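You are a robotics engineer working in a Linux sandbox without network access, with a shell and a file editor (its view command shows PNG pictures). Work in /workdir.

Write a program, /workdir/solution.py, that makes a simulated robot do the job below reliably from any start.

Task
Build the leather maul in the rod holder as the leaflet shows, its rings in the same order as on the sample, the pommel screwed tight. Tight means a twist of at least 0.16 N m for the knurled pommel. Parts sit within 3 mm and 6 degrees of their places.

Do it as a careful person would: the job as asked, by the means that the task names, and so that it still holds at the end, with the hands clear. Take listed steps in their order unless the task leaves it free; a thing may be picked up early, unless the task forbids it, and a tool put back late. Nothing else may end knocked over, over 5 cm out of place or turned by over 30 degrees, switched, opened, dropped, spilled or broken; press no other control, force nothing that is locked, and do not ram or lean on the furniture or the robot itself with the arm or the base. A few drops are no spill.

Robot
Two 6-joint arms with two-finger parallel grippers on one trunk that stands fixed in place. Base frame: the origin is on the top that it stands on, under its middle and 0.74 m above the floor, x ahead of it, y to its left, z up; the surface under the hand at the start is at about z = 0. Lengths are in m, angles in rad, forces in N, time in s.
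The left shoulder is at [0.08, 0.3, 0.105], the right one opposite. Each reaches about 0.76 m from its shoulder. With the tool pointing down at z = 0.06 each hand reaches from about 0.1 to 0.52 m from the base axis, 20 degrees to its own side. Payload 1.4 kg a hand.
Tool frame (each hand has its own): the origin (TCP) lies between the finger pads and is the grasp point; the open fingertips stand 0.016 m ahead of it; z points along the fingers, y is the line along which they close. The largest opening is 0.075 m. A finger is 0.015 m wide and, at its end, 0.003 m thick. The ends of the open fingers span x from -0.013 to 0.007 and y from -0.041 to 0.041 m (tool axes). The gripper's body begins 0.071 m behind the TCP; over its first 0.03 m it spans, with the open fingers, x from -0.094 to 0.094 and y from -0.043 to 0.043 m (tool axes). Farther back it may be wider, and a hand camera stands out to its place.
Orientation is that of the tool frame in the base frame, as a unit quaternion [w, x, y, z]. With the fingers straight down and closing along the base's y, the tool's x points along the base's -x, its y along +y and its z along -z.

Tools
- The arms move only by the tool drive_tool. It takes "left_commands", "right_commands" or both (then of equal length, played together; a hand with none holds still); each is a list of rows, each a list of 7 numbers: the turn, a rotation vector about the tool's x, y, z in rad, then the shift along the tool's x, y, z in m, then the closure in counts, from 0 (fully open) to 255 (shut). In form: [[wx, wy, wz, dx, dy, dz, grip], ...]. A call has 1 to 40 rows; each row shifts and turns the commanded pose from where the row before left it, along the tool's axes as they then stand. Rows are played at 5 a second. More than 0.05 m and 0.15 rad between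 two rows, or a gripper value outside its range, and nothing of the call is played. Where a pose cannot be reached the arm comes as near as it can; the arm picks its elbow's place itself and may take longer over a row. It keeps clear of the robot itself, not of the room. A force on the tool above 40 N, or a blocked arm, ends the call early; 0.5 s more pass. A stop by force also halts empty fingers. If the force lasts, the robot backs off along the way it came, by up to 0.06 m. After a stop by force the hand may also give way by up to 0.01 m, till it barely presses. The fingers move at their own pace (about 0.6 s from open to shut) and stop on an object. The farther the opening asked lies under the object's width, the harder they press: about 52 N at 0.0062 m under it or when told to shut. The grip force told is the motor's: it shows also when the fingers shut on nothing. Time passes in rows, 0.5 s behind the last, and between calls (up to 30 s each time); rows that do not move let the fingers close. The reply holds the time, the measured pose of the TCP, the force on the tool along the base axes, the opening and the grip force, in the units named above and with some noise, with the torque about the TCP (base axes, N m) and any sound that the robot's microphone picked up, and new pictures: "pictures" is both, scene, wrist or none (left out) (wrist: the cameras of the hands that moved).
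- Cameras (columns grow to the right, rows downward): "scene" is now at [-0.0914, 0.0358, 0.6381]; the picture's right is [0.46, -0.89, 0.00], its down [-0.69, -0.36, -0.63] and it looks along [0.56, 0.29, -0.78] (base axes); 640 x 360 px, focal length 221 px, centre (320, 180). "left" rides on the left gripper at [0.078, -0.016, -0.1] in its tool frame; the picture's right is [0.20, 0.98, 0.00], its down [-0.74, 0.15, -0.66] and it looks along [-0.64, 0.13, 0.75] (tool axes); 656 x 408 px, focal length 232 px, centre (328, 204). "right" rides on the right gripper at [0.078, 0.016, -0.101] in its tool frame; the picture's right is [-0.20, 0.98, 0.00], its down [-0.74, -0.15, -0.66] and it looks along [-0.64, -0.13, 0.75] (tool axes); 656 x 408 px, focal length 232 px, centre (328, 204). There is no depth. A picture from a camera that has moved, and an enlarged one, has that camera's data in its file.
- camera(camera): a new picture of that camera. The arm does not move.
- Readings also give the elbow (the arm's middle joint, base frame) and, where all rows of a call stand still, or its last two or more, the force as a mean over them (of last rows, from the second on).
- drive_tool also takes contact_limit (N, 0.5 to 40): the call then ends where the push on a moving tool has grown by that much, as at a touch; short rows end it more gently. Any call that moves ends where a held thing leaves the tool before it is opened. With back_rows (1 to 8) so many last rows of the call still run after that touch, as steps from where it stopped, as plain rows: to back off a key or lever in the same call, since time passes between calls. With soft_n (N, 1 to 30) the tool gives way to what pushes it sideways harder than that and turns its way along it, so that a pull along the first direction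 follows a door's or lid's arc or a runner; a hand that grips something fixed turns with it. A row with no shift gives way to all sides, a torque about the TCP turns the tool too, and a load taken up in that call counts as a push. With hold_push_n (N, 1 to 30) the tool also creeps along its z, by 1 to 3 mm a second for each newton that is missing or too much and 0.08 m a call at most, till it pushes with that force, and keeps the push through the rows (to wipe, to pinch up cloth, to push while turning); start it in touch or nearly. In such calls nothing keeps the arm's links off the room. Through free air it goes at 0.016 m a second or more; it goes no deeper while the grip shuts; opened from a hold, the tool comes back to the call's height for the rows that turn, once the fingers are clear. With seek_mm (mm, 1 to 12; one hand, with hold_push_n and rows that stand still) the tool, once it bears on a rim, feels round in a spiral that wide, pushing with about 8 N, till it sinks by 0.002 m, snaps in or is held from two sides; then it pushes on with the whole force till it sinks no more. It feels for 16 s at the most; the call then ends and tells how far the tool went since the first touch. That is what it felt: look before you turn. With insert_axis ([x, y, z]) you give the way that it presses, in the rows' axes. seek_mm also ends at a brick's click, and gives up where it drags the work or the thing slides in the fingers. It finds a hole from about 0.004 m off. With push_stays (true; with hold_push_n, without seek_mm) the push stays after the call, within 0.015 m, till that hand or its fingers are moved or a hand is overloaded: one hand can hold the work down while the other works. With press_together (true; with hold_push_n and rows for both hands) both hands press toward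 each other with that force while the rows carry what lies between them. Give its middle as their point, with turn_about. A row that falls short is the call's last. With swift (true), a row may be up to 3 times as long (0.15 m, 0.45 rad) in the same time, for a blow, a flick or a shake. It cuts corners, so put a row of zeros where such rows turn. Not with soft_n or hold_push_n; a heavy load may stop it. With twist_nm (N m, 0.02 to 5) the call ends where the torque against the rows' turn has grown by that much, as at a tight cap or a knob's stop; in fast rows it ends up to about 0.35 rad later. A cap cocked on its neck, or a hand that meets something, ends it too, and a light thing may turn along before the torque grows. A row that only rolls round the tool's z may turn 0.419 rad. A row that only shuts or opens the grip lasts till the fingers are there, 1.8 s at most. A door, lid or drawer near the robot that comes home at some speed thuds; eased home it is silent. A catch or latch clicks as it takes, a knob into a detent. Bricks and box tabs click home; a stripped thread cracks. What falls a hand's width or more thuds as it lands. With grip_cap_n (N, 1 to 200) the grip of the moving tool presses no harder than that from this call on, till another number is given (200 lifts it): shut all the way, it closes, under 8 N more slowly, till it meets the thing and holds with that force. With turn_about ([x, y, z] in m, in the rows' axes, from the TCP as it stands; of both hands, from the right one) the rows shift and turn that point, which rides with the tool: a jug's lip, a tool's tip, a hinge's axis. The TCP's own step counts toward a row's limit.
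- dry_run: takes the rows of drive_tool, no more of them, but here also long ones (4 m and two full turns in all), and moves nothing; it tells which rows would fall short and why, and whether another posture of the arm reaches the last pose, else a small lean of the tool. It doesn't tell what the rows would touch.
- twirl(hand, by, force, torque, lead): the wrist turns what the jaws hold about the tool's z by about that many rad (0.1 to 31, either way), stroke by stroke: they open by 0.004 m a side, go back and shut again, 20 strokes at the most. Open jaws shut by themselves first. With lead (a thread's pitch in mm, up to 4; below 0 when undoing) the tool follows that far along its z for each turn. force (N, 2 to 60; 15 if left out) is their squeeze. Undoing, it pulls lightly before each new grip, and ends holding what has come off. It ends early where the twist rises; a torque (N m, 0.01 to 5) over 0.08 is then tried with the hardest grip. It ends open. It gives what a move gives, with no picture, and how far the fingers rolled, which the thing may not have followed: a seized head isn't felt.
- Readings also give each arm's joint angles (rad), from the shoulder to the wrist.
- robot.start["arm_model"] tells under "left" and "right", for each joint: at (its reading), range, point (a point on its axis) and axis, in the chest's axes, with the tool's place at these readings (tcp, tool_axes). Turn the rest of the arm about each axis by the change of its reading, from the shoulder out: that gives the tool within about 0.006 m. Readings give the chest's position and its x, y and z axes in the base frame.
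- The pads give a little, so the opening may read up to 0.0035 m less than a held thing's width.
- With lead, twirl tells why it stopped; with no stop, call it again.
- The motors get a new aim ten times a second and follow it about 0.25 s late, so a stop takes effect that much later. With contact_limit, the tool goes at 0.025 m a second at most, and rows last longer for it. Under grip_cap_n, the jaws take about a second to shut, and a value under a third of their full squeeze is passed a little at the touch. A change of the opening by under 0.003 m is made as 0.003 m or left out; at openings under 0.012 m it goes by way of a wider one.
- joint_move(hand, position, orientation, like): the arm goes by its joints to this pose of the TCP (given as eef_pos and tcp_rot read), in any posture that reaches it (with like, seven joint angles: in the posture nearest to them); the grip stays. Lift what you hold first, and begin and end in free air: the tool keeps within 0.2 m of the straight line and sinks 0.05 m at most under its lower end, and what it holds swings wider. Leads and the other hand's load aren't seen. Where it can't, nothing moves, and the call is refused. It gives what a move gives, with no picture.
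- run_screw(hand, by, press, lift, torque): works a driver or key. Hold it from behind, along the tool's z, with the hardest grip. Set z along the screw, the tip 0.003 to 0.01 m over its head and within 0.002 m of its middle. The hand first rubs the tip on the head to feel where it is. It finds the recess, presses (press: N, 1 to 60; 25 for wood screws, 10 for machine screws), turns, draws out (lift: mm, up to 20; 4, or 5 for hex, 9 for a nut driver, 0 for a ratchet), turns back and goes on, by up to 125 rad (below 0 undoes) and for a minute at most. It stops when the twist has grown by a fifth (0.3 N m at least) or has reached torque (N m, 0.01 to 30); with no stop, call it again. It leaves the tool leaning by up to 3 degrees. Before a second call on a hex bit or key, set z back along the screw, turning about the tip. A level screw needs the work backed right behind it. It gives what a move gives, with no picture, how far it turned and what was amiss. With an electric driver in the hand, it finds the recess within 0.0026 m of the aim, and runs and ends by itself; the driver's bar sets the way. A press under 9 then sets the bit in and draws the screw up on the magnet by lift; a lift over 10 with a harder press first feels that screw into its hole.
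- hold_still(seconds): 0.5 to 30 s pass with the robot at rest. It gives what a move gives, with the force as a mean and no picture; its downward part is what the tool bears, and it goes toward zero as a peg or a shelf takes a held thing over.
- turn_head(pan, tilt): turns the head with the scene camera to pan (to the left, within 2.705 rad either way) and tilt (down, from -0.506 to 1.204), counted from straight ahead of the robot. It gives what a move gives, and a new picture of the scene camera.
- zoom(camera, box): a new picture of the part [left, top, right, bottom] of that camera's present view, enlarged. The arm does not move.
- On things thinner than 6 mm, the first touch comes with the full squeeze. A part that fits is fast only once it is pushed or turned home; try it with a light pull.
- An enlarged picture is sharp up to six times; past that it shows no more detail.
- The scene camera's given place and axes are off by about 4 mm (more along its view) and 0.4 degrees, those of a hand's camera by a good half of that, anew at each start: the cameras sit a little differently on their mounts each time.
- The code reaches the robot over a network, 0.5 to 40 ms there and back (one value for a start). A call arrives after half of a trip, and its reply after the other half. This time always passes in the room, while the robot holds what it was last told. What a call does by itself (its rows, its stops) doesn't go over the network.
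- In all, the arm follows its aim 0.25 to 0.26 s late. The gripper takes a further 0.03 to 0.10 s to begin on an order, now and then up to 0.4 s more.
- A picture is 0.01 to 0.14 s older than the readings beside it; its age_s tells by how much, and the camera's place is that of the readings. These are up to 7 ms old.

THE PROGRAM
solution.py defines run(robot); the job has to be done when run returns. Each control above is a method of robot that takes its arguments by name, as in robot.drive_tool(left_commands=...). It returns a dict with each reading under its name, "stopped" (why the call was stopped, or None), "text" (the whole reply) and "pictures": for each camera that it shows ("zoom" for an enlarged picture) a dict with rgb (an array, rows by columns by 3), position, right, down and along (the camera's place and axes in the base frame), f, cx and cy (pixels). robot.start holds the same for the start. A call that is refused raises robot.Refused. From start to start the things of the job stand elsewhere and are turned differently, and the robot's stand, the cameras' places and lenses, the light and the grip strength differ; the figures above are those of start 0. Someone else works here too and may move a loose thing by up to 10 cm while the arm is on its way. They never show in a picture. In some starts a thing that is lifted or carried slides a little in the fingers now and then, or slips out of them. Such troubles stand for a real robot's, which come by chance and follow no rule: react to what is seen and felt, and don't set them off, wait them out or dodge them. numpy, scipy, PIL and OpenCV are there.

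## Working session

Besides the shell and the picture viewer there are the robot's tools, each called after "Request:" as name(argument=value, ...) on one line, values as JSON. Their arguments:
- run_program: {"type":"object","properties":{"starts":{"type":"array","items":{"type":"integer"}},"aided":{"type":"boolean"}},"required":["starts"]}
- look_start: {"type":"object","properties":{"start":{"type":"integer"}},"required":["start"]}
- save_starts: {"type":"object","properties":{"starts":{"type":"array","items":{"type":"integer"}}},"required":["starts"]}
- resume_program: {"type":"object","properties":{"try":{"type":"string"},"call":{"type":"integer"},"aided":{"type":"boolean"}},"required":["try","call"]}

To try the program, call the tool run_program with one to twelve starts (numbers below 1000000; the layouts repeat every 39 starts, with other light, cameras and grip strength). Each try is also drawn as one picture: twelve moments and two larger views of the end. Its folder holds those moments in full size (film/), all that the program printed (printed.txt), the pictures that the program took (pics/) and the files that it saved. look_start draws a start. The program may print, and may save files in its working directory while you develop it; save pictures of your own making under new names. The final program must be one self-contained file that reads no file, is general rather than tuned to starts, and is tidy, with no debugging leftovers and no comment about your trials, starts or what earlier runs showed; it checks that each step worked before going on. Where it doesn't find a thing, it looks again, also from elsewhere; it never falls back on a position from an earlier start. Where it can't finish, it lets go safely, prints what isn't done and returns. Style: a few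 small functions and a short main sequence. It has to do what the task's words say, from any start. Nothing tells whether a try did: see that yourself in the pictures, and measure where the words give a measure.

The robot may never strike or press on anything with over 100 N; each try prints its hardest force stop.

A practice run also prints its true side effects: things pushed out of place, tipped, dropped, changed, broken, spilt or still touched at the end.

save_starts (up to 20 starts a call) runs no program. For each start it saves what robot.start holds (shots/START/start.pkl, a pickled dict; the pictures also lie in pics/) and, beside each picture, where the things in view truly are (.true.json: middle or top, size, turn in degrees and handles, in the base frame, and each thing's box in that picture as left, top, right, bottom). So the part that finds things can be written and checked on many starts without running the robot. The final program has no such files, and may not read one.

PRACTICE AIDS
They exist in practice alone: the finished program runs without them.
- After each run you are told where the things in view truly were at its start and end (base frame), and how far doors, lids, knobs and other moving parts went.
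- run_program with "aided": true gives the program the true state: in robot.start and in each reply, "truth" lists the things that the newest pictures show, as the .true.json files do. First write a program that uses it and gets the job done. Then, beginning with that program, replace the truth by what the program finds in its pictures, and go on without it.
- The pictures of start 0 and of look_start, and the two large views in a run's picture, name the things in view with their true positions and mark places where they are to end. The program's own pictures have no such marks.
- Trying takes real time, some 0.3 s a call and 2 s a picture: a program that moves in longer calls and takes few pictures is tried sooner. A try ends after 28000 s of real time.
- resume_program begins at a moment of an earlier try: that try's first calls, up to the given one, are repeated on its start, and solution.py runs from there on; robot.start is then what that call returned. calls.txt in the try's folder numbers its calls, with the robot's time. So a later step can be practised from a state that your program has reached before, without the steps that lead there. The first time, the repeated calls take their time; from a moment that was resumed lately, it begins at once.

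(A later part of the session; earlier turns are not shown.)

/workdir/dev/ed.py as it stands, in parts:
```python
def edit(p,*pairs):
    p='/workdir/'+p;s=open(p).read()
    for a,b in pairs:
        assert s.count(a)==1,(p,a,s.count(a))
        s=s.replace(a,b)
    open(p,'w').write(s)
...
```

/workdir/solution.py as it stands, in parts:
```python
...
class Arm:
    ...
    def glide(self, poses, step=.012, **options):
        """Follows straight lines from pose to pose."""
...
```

```bash
cd /workdir && cat src/70_fit.py src/80_screw.py src/90_main.py dev/tr.py dev/mk.sh; ls runs | tail -30
```

```text
# ---------------------------------------------------------------- putting the maul together

def stack(parts, origin):
    """The top of a stack of parts as plain cylinders, measured from an origin."""
    return [Solid([(part.kind.radius / MM, ((part.pose.p - origin.p)[2] + z) / MM) for z in (0, part.kind.height)]) for part in parts[-4:]]


class Aim:
    """The mouth at which a held part has to enter, as the hand sees it."""

    def __init__(self, bench, arm, mouth, step):
        options = [(cost + confusion(bench, (pose @ arm.mount).p) + bench.whim(), pose) for cost, pose in stations(bench, arm, arm.held, 3 * DEG, step)]
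        if not options:
            raise Trouble(f"the {arm.held.kind.name} cannot be brought to its place in this grip")
        self.bench, self.arm, self.mouth, self.station = bench, arm, mouth, min(options, key=lambda option: option[0])[1]

    def pose(self, height):
        """The tool's pose with the part so high over the mouth."""
        return mate(self.arm.held, self.station, self.mouth + self.mouth.axis * height)

    def enter(self):
        """Centres the part over the mouth and lowers it in."""
        arm = self.arm
        for _ in range(4):
            for doubt in (.002, .001, .001, .001, .001):
                miss = self.look(doubt)
                if norm(miss * FLAT) < self.play and miss[2] < .005:
                    break
                arm.nudge(self.pose(.003), arm.held.pose.p, slack(.4, 1, spin=self.twist))
            arm.refuge = self.pose(.04)
            arm.nudge(self.pose(-.003), arm.held.pose.p, slack(.4, 1, .05), 1)
            depth = self.push()
            if depth > .0035:
                return
            arm.glide([arm.pose + UP * (.008 + depth)], .006)
        raise Trouble(f"the {arm.held.kind.name} does not go in")


class SocketAim(Aim):
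    """The rod's hexagon and the holder's socket."""
    play, twist = .0006, .012

    def __init__(self, bench, arm):
        inspect(arm)
        super().__init__(bench, arm, bench.holder.pose + UP * HOLDER.height, 60)

    def pose(self, height):
        poses = [self.mouth @ (spin + UP * height) @ self.arm.held.pose.inverse for spin in headings(0, 360, 60)]
        return min(poses, key=lambda pose: angle(pose.axis, self.station.axis))

    def look(self, doubt, zoom=2):
        """Measures anew, and gives the rod's foot from the mouth; without doubt, the mouth stays as it was seen."""
        arm, holder = self.arm, self.mouth @ Pose(-UP * HOLDER.height)
        picture = arm.look(arm.pose @ arm.held.pose.p, zoom)
        rod = see_held(arm, picture, .004, [(HOLDER.shape[1:], holder)])
        if doubt:
            holder = certain(fit(picture, HOLDER.shape + SOCKET, holder, doubt, 6 * doubt, 6 * doubt, [(ROD.shape, rod)]), HOLDER.name, .4)
            self.mouth = holder @ Pose(UP * HOLDER.height)
        return self.mouth.inverse @ rod.p

    def approach(self):
        """Carries the rod to just over the socket, by way of a place from which the whole holder is in sight."""
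        arm, back = self.arm, -unit(self.station.axis * FLAT) * .025
        self.bench.travel(arm, arm.solve(self.pose(.044)))
        inspect(arm)
        arm.refuge = self.pose(.044)
        arm.glide([self.pose(.026) + back])
        self.look(.01, 1.4)
        arm.glide([self.pose(.012) + back])
        self.look(.003, 1.7)
        arm.glide([self.pose(.008)], .008)

    def push(self):
        """Pushes on, a little harder if the hexagon sticks, and gives how deep it is."""
        for height in (-.007, -.01):
            self.arm.glide([self.pose(height)], .004)
            depth = -self.look(0)[2]
            if not .0015 < depth < .005:
                break
        return depth


class TipAim(Aim):
    """A part and the rod's tip; their distance from the hand is checked from the side by the other hand."""
    play, twist = .0007, .1

    def __init__(self, bench, arm):
        tip, self.watcher = tip_of(bench), bench.other(arm)
        super().__init__(bench, arm, bench.sightings.get((arm, "own"), tip), 15)
        self.side, self.stack = bench.sightings.get((self.watcher, "side"), tip), stack(bench.built[1:], tip)

    def look(self, doubt, first=False):
        """Measures anew, and gives the held part's place from the tip."""
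        arm = self.arm
        picture = arm.look((arm.pose @ arm.held.pose.p + self.mouth.p) / 2 - UP * .015 * first, 1.8 if first else 3.5)
        part = see_held(arm, picture, .005 if first else .002)
        covers = [(arm.held.kind.shape, part), arm.fingers()] + [(self.stack, self.mouth)] * (not first)
        tip = certain(fit(picture, TIP + self.stack * first, self.mouth, doubt, min(6 * doubt, .035), covers=covers), "rod's tip")
        self.mouth = Pose(part @ self.from_side(part, tip, unit(tip.p - picture.pose.p), first), tip.R)
        self.bench.sightings.update({(arm, "own"): self.mouth, (self.watcher, "side"): self.side})
        return self.mouth.inverse @ part.p

    def from_side(self, part, tip, ray, first):
        """The tip's place from the part, with what the own camera cannot tell along its ray taken from the side."""
        kind, fingers = self.arm.held.kind, [Placed(self.arm.fingers()[0][0], self.arm.held.pose.inverse)]
        side = Pose(self.side.p, align(tip.axis, self.side.axis) @ tip.R)
        guess, ray = side @ tip.inverse @ part, side.R @ tip.R.T @ ray
        sight = side.p - self.watcher.pose @ self.watcher.mount.p
        picture = self.watcher.look((side.p + guess.p) / 2, min(norm(sight) * (9 if first else 21), 6))
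        if first:
            rod = [Placed(solid, part.inverse @ tip) for solid in TIP + self.stack]
            rough = certain(fit(picture, kind.shape + fingers + rod, guess, .014, .04, .04), "rod from the side", .3)
            seen = fit(picture, kind.shape + fingers, rough, leeway(sight, .008, .003), .04, .04)
        else:
            seen = fit(picture, kind.shape, guess, leeway(sight, .003, .0015), (0, .03), covers=[(fingers, guess)])
        seen = certain(seen, f"{kind.name} from the side", .25)
        side += seen.p - guess.p
        shift = np.transpose([ray * .0025, unit(np.cross(UP, sight)) * .0005, UP * .0015]) * (1 + first)
        covers = [(kind.shape + fingers, seen)] + [(self.stack, side)] * (not first)
        self.side = certain(fit(picture, TIP + self.stack * first, side, shift, .015 * (1 + first), covers=covers), "rod's tip from the side", .3)
        return seen.inverse @ self.side.p

    def approach(self):
        """Carries the part to just over the tip."""
        self.bench.travel(self.arm, self.arm.solve(self.pose(.04)))
        self.bench.travel(self.watcher, watch_posture(self.bench, self.watcher))
        self.look(.011, True)
        self.arm.refuge = self.pose(.04)
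        self.arm.glide([self.pose(.03), self.pose(.012)])

    def push(self):
        """Pushes on, and gives how deep the tip is in the part. A pommel that has gone on must not be lifted again."""
        arm = self.arm
        arm.glide([self.pose(-.009)], .004)
        if arm.held.kind is not POMMEL:
            see_held(arm, arm.look(arm.pose @ arm.held.middle, 3.5), .002)
        part = self.mouth.inverse @ arm.pose @ arm.held.pose
        return -part.p[2] if arm.held.kind is POMMEL or norm(part.p * FLAT) < .004 and part.axis[2] > .97 else 0


def seat_rod(bench, arm):
    """Stands the rod with its hexagon in the holder's socket."""
    aim = SocketAim(bench, arm)
    aim.approach()
    aim.enter()
    arm.glide([aim.pose(SEAT - HOLDER.height)], .004)
    arm.refuge = None
    release(arm)


def thread(bench, arm):
    """Puts a part on the rod and lets it slide home."""
    aim = TipAim(bench, arm)
    aim.approach()
    aim.enter()
    arm.glide([aim.pose(0) + UP * -plunge(bench)], .01)
    arm.jaws(gape(arm.held.kind))
    arm.held = None
    arm.bear(arm.q)
    arm.glide([arm.refuge], .02)


def landed(bench, kind):
    """Whether the head's camera sees the next part in its place."""
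    place, rod = next_seat(bench), [(ROD.shape, bench.built[0].pose)] if bench.built else []
    picture = enlarge(bench.robot, "scene", bench.wide, bench.wide.project(place @ (UP * kind.height / 2)), 2.5 if kind is ROD else 6)
    if kind is POMMEL:
        return kind.off_colour(band_colour(picture, bench.wood, place, .02)) < .33
    arms = [([arm.balls(arm.q) for arm in bench.arms], Pose(np.zeros(3)))]
    shift = np.transpose([UP * .008, unit(np.cross(UP, place.p - picture.pose.p)) * .002, np.zeros(3)])
    pose, quality = fit(picture, ROD.shape[1:] if kind is ROD else kind.shape, place, shift, covers=rod + arms)
    return quality > .42 and norm(pose.p - place.p) < .005


# ---------------------------------------------------------------- screwing the pommel down

TWIST = .25


def longest_stroke(bench):
    """The arm and the hold that can turn the pommel farthest, and the tool's poses at the start, middle and end of that turn."""
    options, pommel = [], bench.built[-1]
    for arm, lean in itertools.product(bench.arms, (50, 60, 70)):
        R = pointing(0, lean * DEG)
        hold = Thing(POMMEL, Pose(UP * .012 - R @ [0, 0, .008], R).inverse)
        things = [thing for thing in bench.obstacles(arm, parked=True) if thing not in (pommel, bench.built[0])]
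        poses = [pose for _, pose in bench.reaches(arm, pommel.pose, hold, (0, .015), things, 5)]
        poses.sort(key=lambda pose: -np.arctan2(pose.axis[1], pose.axis[0]))
        breaks = [k for k in range(1, len(poses)) if angle(poses[k].axis, poses[k - 1].axis) > 6 * DEG]
        for run in np.split(np.array(poses), breaks):
            options += [(len(run) - lean / 5 + 2 * bench.whim(), arm, hold, run)] * (len(run) > 6)
    if not options:
        raise Trouble("the pommel cannot be turned")
    _, arm, hold, run = max(options, key=lambda option: option[0])
    return arm, hold, list(run[[1, len(run) // 2, -2]])


class Strokes:
    """Clockwise strokes of one hand round the pommel's axis."""

    def __init__(self, bench):
        self.bench, self.gap, self.stack = bench, .006, stack(bench.built[:-1], bench.built[-1].pose)
        self.arm, self.hold, self.poses = longest_stroke(bench)

    def look(self, pose, doubt, zoom=3):
        """Measures the gap to the washer, and gives the tool's pose close to another that is centred on the pommel."""
        arm, guess = self.arm, pose @ self.hold.pose
        picture = arm.look(guess.p, zoom)
        pommel = certain(fit(picture, POMMEL.shape, guess, doubt, covers=[arm.fingers()]), "pommel on the rod", .3)
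        covers, shift = [arm.fingers(), (POMMEL.shape, pommel)], leeway(guess.axis, max(doubt / 2, .003), .0005)
        top, quality = fit(picture, self.stack, pommel + guess.axis * -self.gap, shift, 5 * doubt, covers=covers)
        if quality > .25:
            self.gap, pommel.R = (top.inverse @ pommel.p)[2], top.R
        return mate(self.hold, pose, pommel)

    def approach(self):
        """Lowers the open fingers round the pommel at the stroke's end, and measures the stroke on the way to its start."""
        arm, end = self.arm, self.poses[-1]
        arm.opening = WIDEST
        self.bench.travel(arm, arm.solve(end + UP * HOVER))
        error = self.look(end, .011, 1.8) @ end.inverse
        for k in (2, 1, 0):
            pose = error @ self.poses[k]
            arm.refuge = pose + UP * HOVER
            arm.glide([pose])
            pose = self.look(pose, .004)
            error, self.poses[k] = pose @ self.poses[k].inverse, pose

    def turn(self):
        """Grips, turns, lets go and goes back. Tells whether the pommel resisted."""
        arm, resisted = self.arm, False
        arm.nudge(self.poses[0], self.hold.middle, slack(1.5, 2, .03), 2)
        arm.jaws(0, grip_cap_n=30)
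        check_grip(arm, POMMEL)
        try:
            arm.glide(self.poses[1:], twist_nm=TWIST)
        except Stopped as stop:
            resisted = "torque" in str(stop)
        arm.jaws(gape(POMMEL))
        arm.glide(self.poses[:1], .0135)
        shift = self.look(self.poses[0], .002).p - self.poses[0].p
        self.poses = [pose + shift for pose in self.poses]
        return resisted


def tighten(bench):
    """Turns the pommel for as long as it sinks, until it is down at the washer and has twice resisted the twist."""
    strokes, resisted, gaps = Strokes(bench), 0, []
    strokes.approach()
    while resisted < 2:
        resisted += strokes.turn() and strokes.gap < .0035
        gaps.append(strokes.gap)
        if resisted < 2 and len(gaps) > 9 and min(gaps[:-9]) - min(gaps) < .0003:
            raise Trouble("the pommel neither sinks nor comes tight")


# ---------------------------------------------------------------- the job

MOST_SETBACKS = 25


def sequence(bench):
    """The parts in the order in which they go on: kind and leather."""
    rings = [(RING, name) for name in bench.order]
    return [(ROD, None)] + [(DISC, None)] * DISC.count + [(COLLAR, None), *rings, (WASHER, None), (POMMEL, None)]


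def find(bench, kind, name):
    """The loose parts of a kind and a leather; if none is known, the hands look for one."""
    for _ in itertools.chain([None], bench.look_around(kind)):
        parts = [part for part in bench.loose if part.kind is kind and (name is None or leather(part.colour) == name)]
        if parts:
            return parts
    raise Trouble(f"no {kind.name} of the right kind is in sight")


def back_off(arm):
    """Draws a hand clear of its work; it opens unless it carries something."""
    if arm.held and arm.width < .002:
        arm.held = None
    if not arm.held and not arm.opening:
        arm.jaws(max(arm.width + .02, .05))
    arm.bear(arm.q)
    refuge, arm.refuge = arm.refuge, None
    if refuge:
        arm.glide([refuge], .012)


def add_part(bench, kind, name):
    """Fetches the next part and puts it in its place."""
    parts, ways = find(bench, kind, name), serving(bench, kind)
    try:
        arm = fetch(bench, parts, ways)
    except Misjudged:
        arm = fetch(bench, parts, ways)
    place = seat_rod if kind is ROD else thread
    try:
        place(bench, arm)
    except Trouble:
        back_off(arm)
        if not arm.held:
            raise
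        bench.setbacks += 1
        place(bench, arm)
    if not landed(bench, kind):
        bench.park()
        if not landed(bench, kind):
            raise Trouble(f"the {kind.name} is not in its place")
    bench.add(kind)


def clear_hands(bench):
    for arm in bench.arms:
        back_off(arm)
        if arm.held:
            put_down(bench, arm)
    bench.park()


def take_stock(bench):
    """Empties the hands and sees how far the maul is and where the parts are."""
    clear_hands(bench)
    bench.built = [part for part in bench.built if part.kind is not POMMEL]
    if bench.order:
        kind, _ = sequence(bench)[len(bench.built)]
        if landed(bench, kind):
            bench.add(kind)
    if len(bench.built) < len(sequence(bench)):
        bench.survey()


def build(bench):
    take_stock(bench)
    for arm in bench.arms:
        if not arm.offsets.any():
            with suppress(Trouble):
                bench.calibrate(arm)
    for kind, name in sequence(bench)[len(bench.built):]:
        add_part(bench, kind, name)
    tighten(bench)
    clear_hands(bench)


def run(robot):
    bench, troubles = Bench(robot), (Trouble, robot.Refused)
    for arm in bench.arms:
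        with suppress(*troubles):
            rise(arm)
    for _ in range(MOST_SETBACKS):
        try:
            build(bench)
            print("The maul is built and its pommel is tight.")
            return
        except troubles as trouble:
            print(f"Setback: {trouble}.")
            bench.setbacks += 1
    with suppress(*troubles):
        clear_hands(bench)
    print(f"Not done: {len(bench.built)} of {sum(kind.count for kind in PARTS)} parts are in place, and the pommel is not tight.")


# ================= dev tracing
import time,pickle,base64,traceback,dataclasses
np.set_printoptions(precision=2, suppress=True, linewidth=200)
_log=open('log.txt','w',buffering=1);_fits=open('fits.pkl','wb');CALLS=[0];_N=[0];_t0=time.time();RT=[0.]
def log(*a): print(*a,file=_log)
def enc(o):
    if isinstance(o,(list,tuple)): return [enc(x) for x in o]
    if dataclasses.is_dataclass(o): return {'@':type(o).__name__,**{f.name:enc(getattr(o,f.name)) for f in dataclasses.fields(o)}}
    return o
def _name(shape):
    for k in(*PARTS,HOLDER,SAMPLE):
        if shape[0] is k.shape[0] or k is ROD and shape[0] is k.shape[1]: return k.name.split()[-1]
    return 'tip' if shape[0] is TIP[0] else '?'
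_fit=fit;_enlarge=enlarge
def enlarge(robot,camera,view,pixel,zoom):
    p=_enlarge(robot,camera,view,pixel,zoom);p.call=CALLS[0];p.cam=camera;return p
def fit(picture,shape,guess,shift,tilt=0.,spin=0.,covers=()):
    pose,q=_fit(picture,shape,guess,shift,tilt,spin,covers)
    if hasattr(picture,'call'):
        import sys;who=sys._getframe(1);who=(who.f_back if who.f_code.co_name[0]=="<" else who);who=(who.f_back if who.f_code.co_name=="best_match" else who).f_code.co_name
        pickle.dump(dict(call=picture.call,who=who,name=_name(shape),cam=(picture.pose.p,picture.pose.R),args=enc([shape,guess,shift,tilt,spin,list(covers)]),pose=enc(pose),q=q),_fits);_fits.flush()
        log('   fit #%d'%picture.call,picture.cam[0],who,_name(shape),'q%.2f'%q,'d',(pose.p-guess.p)*1e3,'tilt %.1f'%(angle(pose.axis,guess.axis)/DEG))
    return pose,q
def trace(cls,name,fmt=None):
    f=getattr(cls,name) if cls else globals()[name]
    def g(*a,**k):
        r=f(*a,**k);log(' ',name,'#%d'%CALLS[0],*(fmt(a,r) if fmt else ()));return r
    setattr(cls,name,g) if cls else globals().__setitem__(name,g)
class Count:
    def __init__(s,r): s.r=r;s.start=r.start;s.Refused=r.Refused
    def __getattr__(s,n):
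        def f(**k):
            CALLS[0]+=1
            try: r=getattr(s.r,n)(**k)
            except s.Refused as e: log('  REFUSED #%d'%CALLS[0],n,e);raise
            RT[0]=r.get('time',RT[0])
            N=[l for l in r["text"].split("\n") if l and not l.startswith(("left_","right_","chest","head","time","left joints","right joints",'stops so far','picture','camera','zoom')) and 'joints allow' not in l]
            if N and n not in('zoom','camera','turn_head'): log('  NOTE #%d'%CALLS[0],n,N,*[r[h+'_torque'] for h in('left','right') if 'torque grew' in r['text']])
            return r
        return f
_init=Trouble.__init__
def _tinit(s,*a): _init(s,*a);log('TROUBLE #%d'%CALLS[0],*a)
Trouble.__init__=_tinit
for _c in(TipAim,SocketAim): trace(_c,'look',lambda a,r:('miss',r*1e3,'held',a[0].arm.held.pose.p*1e3));trace(_c,'push',lambda a,r:(r,))
trace(Strokes,'look',lambda a,r:('gap %.2f'%(a[0].gap*1e3),r.p*1e3,(r.p-a[0].arm.pose.p)*1e3));trace(Strokes,'turn',lambda a,r:(r,))
trace(Arm,'nudge',lambda a,r:((a[1]@a[2]-a[0].pose@a[2])*1e3,))
trace(Arm,'glide',lambda a,r:((a[1][-1].p-a[0].pose.p)*1e3,a[0].reply[a[0].hand+'_ft_force'],a[0].reply[a[0].hand+'_torque']))
trace(Arm,'learn',lambda a,r:(a[0].hand,'miss',(a[2].p-a[1].p)*1e3,'%.1f'%(angle(a[1].axis,a[2].axis)/DEG),'->',(a[2].p-r.p)*1e3,(a[0].offsets/DEG).round(1),(a[0].shift[:2]*1e3).round()))
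trace(Arm,'press',lambda a,r:(a[0].pose.p*1e3,))
trace(Arm,'jaws',lambda a,r:(a[0].width,))
trace(None,'landed',lambda a,r:(r,))
trace(Bench,'survey',lambda a,r:(a[0].order,'\n    '+'; '.join('%s %s %.2f'%(leather(t.colour) if t.kind is RING else t.kind.name.split()[-1],(t.pose.p*1e3).round().astype(int),t.quality)+' tilt%d'%(angle(t.pose.axis,UP)/DEG)*int(t.pose.axis[2]<.99) for t in a[0].loose)))
_travel=Bench.travel
def _tr(b,arm,goal):
    c=CALLS[0];_travel(b,arm,goal)
    if CALLS[0]>c: log('  travel #%d'%CALLS[0],arm.hand,arm.pose.p*1e3,(arm.forward(goal).p-arm.pose.p)*1e3)
Bench.travel=_tr
_pick=pick
def pick(b,part,arm,hold,pose):
    log('  PICK',arm.hand,part.pose.p*1e3,'lean %.0f'%(angle(pose.axis,-UP)/DEG),'heading %.0f'%(np.arctan2(pose.axis[1],pose.axis[0])/DEG),hold.pose.p*1e3);return _pick(b,part,arm,hold,pose)
def dump(b,name):
    f=lambda L:[(t.kind.name,t.pose.p,t.pose.R,t.colour,t.quality) for t in L]
    w=b.wide;pickle.dump(dict(fixed=f(b.fixed[1:-7]),loose=f(b.loose),built=f(b.built),far=b.top.corners.max(0),wood=b.wood,order=b.order,call=CALLS[0],
        arms=[(a.told.p,a.told.R,a.opening,a.mount.p,a.mount.R,a.q) for a in b.arms],
        wide=dict(f=w.f,cx=w.centre[0],cy=w.centre[1],position=w.pose.p,right=w.pose.R[:,0],down=w.pose.R[:,1],along=w.pose.R[:,2])),open(name,'wb'))
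_add=add_part
def add_part(b,kind,name):
    log('STEP',len(b.built),kind.name,name,'#%d'%CALLS[0],'sim %.0f real %.0f'%(RT[0],time.time()-_t0));dump(b,'state%02d.pkl'%len(b.built));return _add(b,kind,name)
_tighten=tighten
def tighten(b):
    log('STEP tighten #%d'%CALLS[0],'sim %.0f real %.0f'%(RT[0],time.time()-_t0));dump(b,'state19.pkl');return _tighten(b)
_run=run
def run(robot):
    global print
    import builtins;_print=builtins.print
    def print(*a,**k):
        if k: return _print(*a,**k)
        _print('PRINT',*a,file=_log);_print(*a)
    try: _run(Count(robot))
    except Exception as e: log(traceback.format_exc());print('CRASH',repr(e))
    log('END #%d'%CALLS[0],'sim %.0f real %.0f'%(RT[0],time.time()-_t0))
cd /workdir; cat src/*.py dev/tr.py > solution.py; echo "MOST_SETBACKS=${1:-4}" >> solution.py; python -m py_compile solution.py && python -m pyflakes solution.py 2>/dev/null | grep -v redefinition | head
039_start160
039_start161
039_start162
039_start166
039_start170
039_start172
039_start174
039_start182
039_start187
039_start191
039_start192
040_start157
040_start159
040_start168
040_start169
040_start170
040_start172
040_start187
040_start191
041_start206
041_start210
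041_start212
041_start213
041_start217
041_start221
041_start225
041_start226
042_start217
043_start217
044_start217
```

```bash
cd /workdir/dev && cat ed.py sum.sh lg.sh && python - <<'E'
from ed import edit
edit('src/90_main.py',("""    if refuge:
        arm.glide([refuge], .012)
""","""    with suppress(Trouble):
        if refuge:
            arm.glide([refuge], .012)
"""))
E
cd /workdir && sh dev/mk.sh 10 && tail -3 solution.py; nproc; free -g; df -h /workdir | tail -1
```

```text
def edit(p,*pairs):
    p='/workdir/'+p;s=open(p).read()
    for a,b in pairs:
        assert s.count(a)==1,(p,a,s.count(a))
        s=s.replace(a,b)
    open(p,'w').write(s)
def cut(p,a,b,new):
    p='/workdir/'+p;s=open(p).read();assert s.count(a)==1,(a,s.count(a));i=s.index(a);j=s.index(b,i+1) if b else len(s)
    open(p,'w').write(s[:i]+new+s[j:])
# one line per run: steps, troubles
for d in /workdir/runs/$(printf %03d $1)_*; do n=${d##*start}; echo "== $n (L$((n%39))) $(tail -1 $d/log.txt | sed 's/END //')"; awk '/^STEP/{s=$2} /^TROUBLE|REFUSED/&&!/torque grew/{ $1="";printf "%s:%s |", s, substr($0,1,60)} /^RESULT/{print} /Error/{print}' $d/log.txt | sed 's/cannot be made out/?/g; s/leather //g; s/rawhide //g; s/ the / /g; s/stopped in //g; s/  */ /g'; done | grep -v '^$' | sed 's/|==/|\n==/g'
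# lg.sh run_start from to : log lines between two calls
d=$(ls -d /workdir/runs/$(printf %03d ${1%_*})_*start${1#*_}*|head -1); awk -v a=$2 -v b=$3 '{if(match($0,/#[0-9]+/)) n=substr($0,RSTART+1,RLENGTH-1)+0} n>=a&&n<=b' $d/log.txt | grep -vE "^    [a-z]+ \[" | sed 's/  */ /g; s/\[ /[/g; s/ \]/]/g; s/,//g' | cut -c1-${4:-110}
    except Exception as e: log(traceback.format_exc());print('CRASH',repr(e))
    log('END #%d'%CALLS[0],'sim %.0f real %.0f'%(RT[0],time.time()-_t0))
MOST_SETBACKS=10
2
               total        used        free      shared  buff/cache   available
Mem:               3           0           3           0           0           3
Swap:              0           0           0
/dev/vda        252G  2.0G   80G   3% /
```

Request:
run_program(starts=[214,215,216,218,219,220,222,223])

```text
start 214: the program ran to its end; ended at 1319 s after 953 calls; force stops 0; side effects: none; picture: runs/045_start214/film.png
truly, at the start (base frame, m): rod holder middle [0.31, 0.107, 0.016], turned -90.0 degrees; maul rod middle [0.174, 0.46, 0.114], turned 170.0 degrees; rawhide disc middle [0.481, 0.546, 0.008], turned 119.0 degrees; rawhide disc middle [0.254, 0.342, 0.017], turned -90.0 degrees; rawhide disc middle [0.254, 0.252, 0.017], turned -90.0 degrees; rawhide disc middle [0.427, 0.351, 0.017], turned -20.0 degrees; rawhide disc middle [0.329, 0.297, 0.017], turned -90.0 degrees; brass collar middle [0.346, 0.54, 0.005], turned 28.0 degrees; leather ring middle [0.381, -0.319, 0.005], turned -96.0 degrees; leather ring middle [0.258, -0.191, 0.014], turned -61.0 degrees; leather ring middle [0.402, -0.239, 0.014], turned -108.0 degrees; leather ring middle [0.466, -0.3, 0.005], turned -176.0 degrees; leather ring middle [0.331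, -0.055, 0.014], turned -40.0 degrees; leather ring middle [0.32, -0.292, 0.005], turned 40.0 degrees; leather ring middle [0.489, -0.197, 0.005], turned -54.0 degrees; leather ring middle [0.157, -0.09, 0.005], turned 170.0 degrees
truly, at the end (base frame, m): rod holder middle [0.31, 0.107, 0.016], turned -90.0 degrees; maul rod middle [0.31, 0.107, 0.135], turned 88.0 degrees; rawhide disc middle [0.31, 0.107, 0.045], turned 58.0 degrees; rawhide disc middle [0.31, 0.108, 0.093], turned -116.0 degrees; rawhide disc middle [0.31, 0.107, 0.109], turned -169.0 degrees; rawhide disc middle [0.31, 0.107, 0.061], turned -37.0 degrees; rawhide disc middle [0.31, 0.108, 0.077], turned -136.0 degrees; brass collar middle [0.31, 0.107, 0.121], turned -25.0 degrees; leather ring middle [0.31, 0.108, 0.225], turned -22.0 degrees; leather ring middle [0.311, 0.108, 0.214], turned -25.0 degrees; leather ring middle [0.31, 0.108, 0.152], turned -98.0 degrees; leather ring middle [0.311, 0.108, 0.193], turned -79.0 degrees; leather ring middle [0.31, 0.108, 0.172], turned -41.0 degrees; leather ring middle [0.31, 0.108, 0.183], turned 52.0 degrees; leather ring middle [0.311, 0.108, 0.162], turned 8.0 degrees; leather ring middle [0.311, 0.108, 0.204], turned -160.0 degrees
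The maul is built and its pommel is tight.

start 215: the program ran to its end; ended at 1491 s after 1170 calls; force stops 0; side effects: none; picture: runs/045_start215/film.png
truly, at the start (base frame, m): rod holder middle [0.26, 0.207, 0.016], turned -90.0 degrees; maul rod middle [0.322, 0.621, 0.114], turned 127.0 degrees; rawhide disc middle [0.202, 0.58, 0.015], turned 129.0 degrees; rawhide disc middle [0.129, 0.462, 0.008], turned -140.0 degrees; rawhide disc middle [0.204, 0.352, 0.017], turned -90.0 degrees; rawhide disc middle [0.445, 0.451, 0.008], turned -52.0 degrees; rawhide disc middle [0.279, 0.397, 0.017], turned -90.0 degrees; brass collar middle [0.444, 0.555, 0.005], turned -69.0 degrees; leather ring middle [0.185, 0.032, 0.014], turned 172.0 degrees; leather ring middle [0.374, 0.062, 0.014], turned 70.0 degrees; leather ring middle [0.427, -0.086, 0.005], turned -67.0 degrees; leather ring middle [0.034, 0.109, 0.005], turned 60.0 degrees; leather ring middle [0.393, -0.016, 0.014], turned 122.0 degrees; leather ring middle [0.402, -0.178, 0.005], turned 80.0 degrees; leather ring middle [0.337, -0.2, 0.005], turned -66.0 degrees; leather ring middle [0.316, 0.031, 0.014], turned -81.0 degrees
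truly, at the end (base frame, m): rod holder middle [0.26, 0.207, 0.016], turned -90.0 degrees; rawhide disc middle [0.261, 0.207, 0.045], turned 35.0 degrees; rawhide disc middle [0.26, 0.208, 0.109], turned 53.0 degrees; rawhide disc middle [0.26, 0.208, 0.093], turned -73.0 degrees; rawhide disc middle [0.26, 0.207, 0.077], turned -158.0 degrees; rawhide disc middle [0.26, 0.207, 0.061], turned -123.0 degrees; brass collar middle [0.26, 0.208, 0.121], turned -68.0 degrees; leather ring middle [0.26, 0.208, 0.152], turned -162.0 degrees; leather ring middle [0.26, 0.208, 0.141], turned 22.0 degrees; leather ring middle [0.26, 0.207, 0.204], turned -111.0 degrees; leather ring middle [0.26, 0.207, 0.193], turned -162.0 degrees; leather ring middle [0.26, 0.208, 0.172], turned 130.0 degrees; leather ring middle [0.26, 0.208, 0.183], turned 129.0 degrees; leather ring middle [0.26, 0.207, 0.162], turned -85.0 degrees; leather ring middle [0.26, 0.208, 0.131], turned -84.0 degrees; leather ring middle [0.26, 0.207, 0.214], turned -11.0 degrees
The maul is built and its pommel is tight.

start 216: the program ran to its end; ended at 1519 s after 1168 calls; force stops 0; side effects: none; picture: runs/045_start216/film.png
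truly, at the start (base frame, m): rod holder middle [0.31, 0.157, 0.016], turned -90.0 degrees; maul rod middle [0.257, 0.385, 0.123], turned 76.0 degrees; rawhide disc middle [0.487, 0.621, 0.008], turned 74.0 degrees; rawhide disc middle [0.254, 0.302, 0.017], turned -90.0 degrees; rawhide disc middle [0.336, 0.676, 0.008], turned -149.0 degrees; rawhide disc middle [0.329, 0.347, 0.017], turned -90.0 degrees; brass collar middle [0.292, 0.493, 0.014], turned 145.0 degrees; leather ring middle [0.512, -0.239, 0.005], turned -57.0 degrees; leather ring middle [0.217, -0.12, 0.013], turned 42.0 degrees; leather ring middle [0.178, 0.096, 0.005], turned -75.0 degrees; leather ring middle [0.136, 0.03, 0.005], turned 104.0 degrees; leather ring middle [0.268, -0.016, 0.014], turned -100.0 degrees; leather ring middle [0.262, -0.201, 0.014], turned 52.0 degrees; leather ring middle [0.423, 0.027, 0.014], turned 84.0 degrees; leather ring middle [0.514, -0.136, 0.005], turned -93.0 degrees; leather ring middle [0.34, -0.006, 0.014], turned 123.0 degrees
truly, at the end (base frame, m): rod holder middle [0.31, 0.157, 0.016], turned -90.0 degrees; rawhide disc middle [0.31, 0.157, 0.045], turned 26.0 degrees; rawhide disc middle [0.31, 0.157, 0.109], turned 155.0 degrees; rawhide disc middle [0.31, 0.157, 0.093], turned -153.0 degrees; rawhide disc middle [0.31, 0.156, 0.061], turned 119.0 degrees; rawhide disc middle [0.31, 0.157, 0.077], turned -139.0 degrees; brass collar middle [0.31, 0.157, 0.121], turned 77.0 degrees; leather ring middle [0.31, 0.157, 0.225], turned 44.0 degrees; leather ring middle [0.31, 0.157, 0.214], turned 154.0 degrees; leather ring middle [0.31, 0.157, 0.152], turned -17.0 degrees; leather ring middle [0.31, 0.157, 0.193], turned 144.0 degrees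; leather ring middle [0.31, 0.157, 0.172], turned -75.0 degrees; leather ring middle [0.31, 0.157, 0.183], turned 90.0 degrees; leather ring middle [0.31, 0.157, 0.162], turned 56.0 degrees; leather ring middle [0.31, 0.157, 0.204], turned -103.0 degrees; leather ring middle [0.31, 0.157, 0.141], turned 109.0 degrees
Setback: the rod holder cannot be made out.
The maul is built and its pommel is tight.

start 218: the program ran to its end; ended at 1347 s after 1070 calls; force stops 0; side effects: none; picture: runs/045_start218/film.png
truly, at the start (base frame, m): rod holder middle [0.31, 0.207, 0.016], turned -90.0 degrees; maul rod middle [0.451, 0.597, 0.114], turned -42.0 degrees; rawhide disc middle [0.422, 0.472, 0.017], turned 115.0 degrees; rawhide disc middle [0.259, 0.527, 0.017], turned -94.0 degrees; rawhide disc middle [0.254, 0.352, 0.017], turned -90.0 degrees; rawhide disc middle [0.3, 0.665, 0.008], turned 157.0 degrees; rawhide disc middle [0.329, 0.397, 0.017], turned -90.0 degrees; brass collar middle [0.137, 0.437, 0.005], turned 174.0 degrees; leather ring middle [0.293, -0.217, 0.005], turned 167.0 degrees; leather ring middle [0.27, -0.13, 0.014], turned -173.0 degrees; leather ring middle [0.212, 0.123, 0.005], turned 108.0 degrees; leather ring middle [0.255, -0.073, 0.014], turned -131.0 degrees; leather ring middle [0.126, 0.029, 0.005], turned -163.0 degrees; leather ring middle [0.493, -0.139, 0.005], turned 25.0 degrees; leather ring middle [0.344, 0.092, 0.014], turned 103.0 degrees; leather ring middle [0.408, -0.018, 0.014], turned -80.0 degrees
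truly, at the end (base frame, m): rod holder middle [0.31, 0.207, 0.016], turned -90.0 degrees; maul rod middle [0.31, 0.207, 0.135], turned -91.0 degrees; rawhide disc middle [0.309, 0.207, 0.061], turned 39.0 degrees; rawhide disc middle [0.309, 0.207, 0.077], turned -151.0 degrees; rawhide disc middle [0.31, 0.207, 0.109], turned -165.0 degrees; rawhide disc middle [0.31, 0.206, 0.045], turned 111.0 degrees; rawhide disc middle [0.31, 0.207, 0.093], turned -128.0 degrees; brass collar middle [0.31, 0.207, 0.121], turned 41.0 degrees; leather ring middle [0.309, 0.207, 0.204], turned -83.0 degrees; leather ring middle [0.31, 0.207, 0.141], turned -128.0 degrees; leather ring middle [0.309, 0.207, 0.152], turned 124.0 degrees; leather ring middle [0.309, 0.207, 0.162], turned -77.0 degrees; leather ring middle [0.31, 0.207, 0.172], turned -91.0 degrees; leather ring middle [0.309, 0.207, 0.183], turned 52.0 degrees; leather ring middle [0.309, 0.207, 0.193], turned 97.0 degrees; leather ring middle [0.31, 0.207, 0.131], turned -83.0 degrees
Setback: a pose is out of reach.
The maul is built and its pommel is tight.

start 219: the program ran to its end; ended at 1208 s after 904 calls; force stops 0; side effects: none; picture: runs/045_start219/film.png
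truly, at the start (base frame, m): rod holder middle [0.31, 0.157, 0.016], turned -90.0 degrees; maul rod middle [0.42, 0.577, 0.114], turned -134.0 degrees; rawhide disc middle [0.48, 0.43, 0.008], turned -45.0 degrees; rawhide disc middle [0.172, 0.068, 0.008], turned 122.0 degrees; rawhide disc middle [0.23, 0.582, 0.008], turned 84.0 degrees; rawhide disc middle [0.329, 0.347, 0.017], turned -90.0 degrees; brass collar middle [0.336, 0.628, 0.005], turned 36.0 degrees; leather ring middle [0.128, -0.037, 0.005], turned -109.0 degrees; leather ring middle [0.418, -0.086, 0.014], turned 101.0 degrees; leather ring middle [0.506, -0.118, 0.005], turned 4.0 degrees; leather ring middle [0.289, -0.014, 0.014], turned 145.0 degrees; leather ring middle [0.384, 0.022, 0.014], turned 160.0 degrees; leather ring middle [0.325, -0.254, 0.005], turned -74.0 degrees; leather ring middle [0.111, -0.153, 0.005], turned -125.0 degrees; leather ring middle [0.278, -0.126, 0.014], turned -169.0 degrees; leather ring middle [0.435, -0.271, 0.005], turned 49.0 degrees
truly, at the end (base frame, m): rod holder middle [0.31, 0.157, 0.016], turned -90.0 degrees; maul rod middle [0.31, 0.157, 0.135], turned -153.0 degrees; rawhide disc middle [0.31, 0.157, 0.077], turned -92.0 degrees; rawhide disc middle [0.31, 0.157, 0.109], turned 28.0 degrees; rawhide disc middle [0.31, 0.158, 0.093], turned 119.0 degrees; rawhide disc middle [0.311, 0.157, 0.045], turned 4.0 degrees; rawhide disc middle [0.31, 0.157, 0.061], turned -141.0 degrees; brass collar middle [0.31, 0.157, 0.121], turned -22.0 degrees; leather ring middle [0.309, 0.157, 0.204], turned -55.0 degrees; leather ring middle [0.31, 0.157, 0.141], turned 91.0 degrees; leather ring middle [0.31, 0.157, 0.225], turned 17.0 degrees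; leather ring middle [0.309, 0.157, 0.162], turned 158.0 degrees; leather ring middle [0.31, 0.157, 0.172], turned 143.0 degrees; leather ring middle [0.31, 0.157, 0.183], turned -61.0 degrees; leather ring middle [0.309, 0.157, 0.193], turned -39.0 degrees; leather ring middle [0.31, 0.157, 0.131], turned -157.0 degrees
The maul is built and its pommel is tight.

start 220: the program ran to its end; ended at 1340 s after 972 calls; force stops 0; side effects: none; picture: runs/045_start220/film.png
truly, at the start (base frame, m): rod holder middle [0.31, 0.057, 0.016], turned -90.0 degrees; maul rod middle [0.476, 0.354, 0.114], turned 126.0 degrees; rawhide disc middle [0.292, 0.48, 0.008], turned -25.0 degrees; rawhide disc middle [0.449, 0.539, 0.008], turned 25.0 degrees; rawhide disc middle [0.254, 0.202, 0.017], turned -90.0 degrees; rawhide disc middle [0.329, 0.337, 0.017], turned -90.0 degrees; rawhide disc middle [0.329, 0.247, 0.017], turned -90.0 degrees; brass collar middle [0.571, 0.462, 0.005], turned -55.0 degrees; leather ring middle [0.433, 0.012, 0.005], turned 147.0 degrees; leather ring middle [0.243, -0.153, 0.014], turned 21.0 degrees; leather ring middle [0.093, -0.11, 0.005], turned -25.0 degrees; leather ring middle [0.455, -0.25, 0.012], turned -153.0 degrees; leather ring middle [0.251, -0.089, 0.014], turned 175.0 degrees; leather ring middle [0.186, -0.039, 0.005], turned -71.0 degrees; leather ring middle [0.422, -0.143, 0.014], turned -150.0 degrees; leather ring middle [0.413, -0.083, 0.014], turned -122.0 degrees
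truly, at the end (base frame, m): rod holder middle [0.31, 0.057, 0.016], turned -90.0 degrees; maul rod middle [0.31, 0.057, 0.135], turned 147.0 degrees; rawhide disc middle [0.31, 0.057, 0.061], turned -115.0 degrees; rawhide disc middle [0.31, 0.057, 0.045], turned -63.0 degrees; rawhide disc middle [0.31, 0.057, 0.109], turned -75.0 degrees; rawhide disc middle [0.311, 0.057, 0.093], turned -150.0 degrees; rawhide disc middle [0.311, 0.057, 0.077], turned -150.0 degrees; brass collar middle [0.31, 0.057, 0.121], turned -69.0 degrees; leather ring middle [0.309, 0.057, 0.152], turned 171.0 degrees; leather ring middle [0.309, 0.057, 0.141], turned 94.0 degrees; leather ring middle [0.31, 0.057, 0.131], turned 41.0 degrees; leather ring middle [0.309, 0.057, 0.193], turned -114.0 degrees; leather ring middle [0.31, 0.057, 0.172], turned -171.0 degrees; leather ring middle [0.309, 0.057, 0.183], turned -59.0 degrees; leather ring middle [0.309, 0.057, 0.162], turned -162.0 degrees; leather ring middle [0.309, 0.057, 0.204], turned -159.0 degrees
Setback: a pose is out of reach.
Setback: a pose is out of reach.
Setback: a pose is out of reach.
Setback: a pose is out of reach.
Setback: stopped in row 5 (left hand): the held thing left the tool; the commanded pose is now the measured one.
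The maul is built and its pommel is tight.

start 222: the program ran to its end; ended at 1296 s after 985 calls; force stops 0; side effects: none; picture: runs/045_start222/film.png
truly, at the start (base frame, m): rod holder middle [0.31, 0.157, 0.016], turned -90.0 degrees; maul rod middle [0.431, 0.401, 0.123], turned 5.0 degrees; rawhide disc middle [0.311, 0.527, 0.016], turned -179.0 degrees; rawhide disc middle [0.254, 0.302, 0.017], turned -90.0 degrees; rawhide disc middle [0.329, 0.437, 0.017], turned -90.0 degrees; rawhide disc middle [0.329, 0.347, 0.017], turned -90.0 degrees; brass collar middle [0.431, 0.606, 0.005], turned 46.0 degrees; leather ring middle [0.491, -0.121, 0.005], turned 121.0 degrees; leather ring middle [0.186, 0.068, 0.005], turned 2.0 degrees; leather ring middle [0.419, -0.105, 0.014], turned 87.0 degrees; leather ring middle [0.424, 0.014, 0.014], turned -100.0 degrees; leather ring middle [0.334, -0.002, 0.014], turned -178.0 degrees; leather ring middle [0.314, -0.255, 0.005], turned 133.0 degrees; leather ring middle [0.263, 0.051, 0.014], turned -143.0 degrees; leather ring middle [0.262, -0.067, 0.014], turned -151.0 degrees; leather ring middle [0.409, -0.212, 0.012], turned -74.0 degrees
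truly, at the end (base frame, m): rod holder middle [0.31, 0.157, 0.016], turned -90.0 degrees; maul rod middle [0.31, 0.157, 0.135], turned -93.0 degrees; rawhide disc middle [0.31, 0.157, 0.045], turned 105.0 degrees; rawhide disc middle [0.311, 0.157, 0.109], turned -35.0 degrees; rawhide disc middle [0.31, 0.157, 0.093], turned -150.0 degrees; rawhide disc middle [0.31, 0.157, 0.061], turned -105.0 degrees; rawhide disc middle [0.311, 0.157, 0.077], turned -137.0 degrees; brass collar middle [0.311, 0.157, 0.121], turned -2.0 degrees; leather ring middle [0.31, 0.157, 0.225], turned 101.0 degrees; leather ring middle [0.31, 0.157, 0.162], turned -132.0 degrees; leather ring middle [0.31, 0.157, 0.183], turned -147.0 degrees; leather ring middle [0.31, 0.157, 0.172], turned 164.0 degrees; leather ring middle [0.31, 0.157, 0.193], turned -115.0 degrees; leather ring middle [0.31, 0.157, 0.214], turned 69.0 degrees; leather ring middle [0.31, 0.157, 0.204], turned -126.0 degrees; steel washer middle [0.31, 0.157, 0.231], turned -123.0 degrees
The maul is built and its pommel is tight.

start 223: the program ran to its end; ended at 1292 s after 938 calls; force stops 0; side effects: none; picture: runs/045_start223/film.png
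truly, at the start (base frame, m): rod holder middle [0.31, 0.057, 0.016], turned -90.0 degrees; maul rod middle [0.471, 0.332, 0.114], turned 42.0 degrees; rawhide disc middle [0.314, 0.42, 0.017], turned 127.0 degrees; rawhide disc middle [0.2, 0.297, 0.013], turned 114.0 degrees; rawhide disc middle [0.254, 0.202, 0.017], turned -90.0 degrees; rawhide disc middle [0.477, 0.474, 0.008], turned -36.0 degrees; rawhide disc middle [0.329, 0.247, 0.017], turned -90.0 degrees; leather ring middle [0.143, 0.046, 0.005], turned -147.0 degrees; leather ring middle [0.276, -0.156, 0.014], turned -116.0 degrees; leather ring middle [0.353, -0.061, 0.014], turned -61.0 degrees; leather ring middle [0.411, -0.133, 0.014], turned -34.0 degrees; leather ring middle [0.141, -0.21, 0.005], turned 26.0 degrees; leather ring middle [0.286, -0.275, 0.014], turned 54.0 degrees; leather ring middle [0.152, -0.292, 0.005], turned -123.0 degrees; leather ring middle [0.262, -0.085, 0.014], turned -41.0 degrees; leather ring middle [0.174, -0.135, 0.005], turned 112.0 degrees
truly, at the end (base frame, m): rod holder middle [0.31, 0.057, 0.016], turned -90.0 degrees; maul rod middle [0.31, 0.057, 0.135], turned 28.0 degrees; rawhide disc middle [0.31, 0.056, 0.061], turned 65.0 degrees; rawhide disc middle [0.31, 0.057, 0.109], turned 50.0 degrees; rawhide disc middle [0.31, 0.057, 0.093], turned -153.0 degrees; rawhide disc middle [0.31, 0.057, 0.045], turned -70.0 degrees; rawhide disc middle [0.31, 0.057, 0.077], turned -137.0 degrees; brass collar middle [0.31, 0.058, 0.121], turned 110.0 degrees; leather ring middle [0.311, 0.057, 0.204], turned -149.0 degrees; leather ring middle [0.31, 0.058, 0.141], turned -100.0 degrees; leather ring middle [0.31, 0.057, 0.152], turned -92.0 degrees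; leather ring middle [0.31, 0.058, 0.162], turned -27.0 degrees; leather ring middle [0.31, 0.058, 0.183], turned 106.0 degrees; leather ring middle [0.31, 0.058, 0.172], turned 151.0 degrees; leather ring middle [0.31, 0.057, 0.193], turned 70.0 degrees; leather ring middle [0.31, 0.057, 0.131], turned -27.0 degrees
The maul is built and its pommel is tight.
```

```bash
cd /workdir; sh dev/sum.sh 45; grep -c leant runs/045*/log.txt; ls runs/045_start214 | head -40
```

```text
== 214 (L19) #953 sim 1319 real 3877
18: #737 pommel lies otherwise than it seemed |
== 215 (L20) #1170 sim 1491 real 4629
18: #841 pommel lies otherwise than it seemed |
== 216 (L21) #1168 sim 1519 real 4034
0: #130 rod holder ? |0: #151 rod holder ? |18: #908 pommel lies otherwise than it seemed |
== 218 (L23) #1070 sim 1348 real 4352
0: #58 a pose is out of reach |0: #72 rod lies otherwise than it seemed |18: #836 pommel lies otherwise than it seemed |
== 219 (L24) #904 sim 1208 real 3579
== 220 (L25) #972 sim 1340 real 3904
16: #601 a pose is out of reach |16: #615 a pose is out of reach |16: #629 a pose is out of reach |16: #643 a pose is out of reach |17: #724 row 5 (left hand): held thing left |18: #769 pommel lies otherwise than it seemed |
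== 222 (L27) #985 sim 1296 real 3736
18: #711 pommel lies otherwise than it seemed |
== 223 (L28) #938 sim 1292 real 3712
runs/045_start214/log.txt:0
runs/045_start215/log.txt:0
runs/045_start216/log.txt:0
runs/045_start218/log.txt:0
runs/045_start219/log.txt:0
runs/045_start220/log.txt:0
runs/045_start222/log.txt:0
runs/045_start223/log.txt:0
calls.txt
film
film.png
fits.pkl
log.txt
pics
printed.txt
solution.py
state00.pkl
state01.pkl
state02.pkl
state03.pkl
state04.pkl
state05.pkl
state06.pkl
state07.pkl
state08.pkl
state09.pkl
state10.pkl
state11.pkl
state12.pkl
state13.pkl
state14.pkl
state15.pkl
state16.pkl
state17.pkl
state18.pkl
state19.pkl
```

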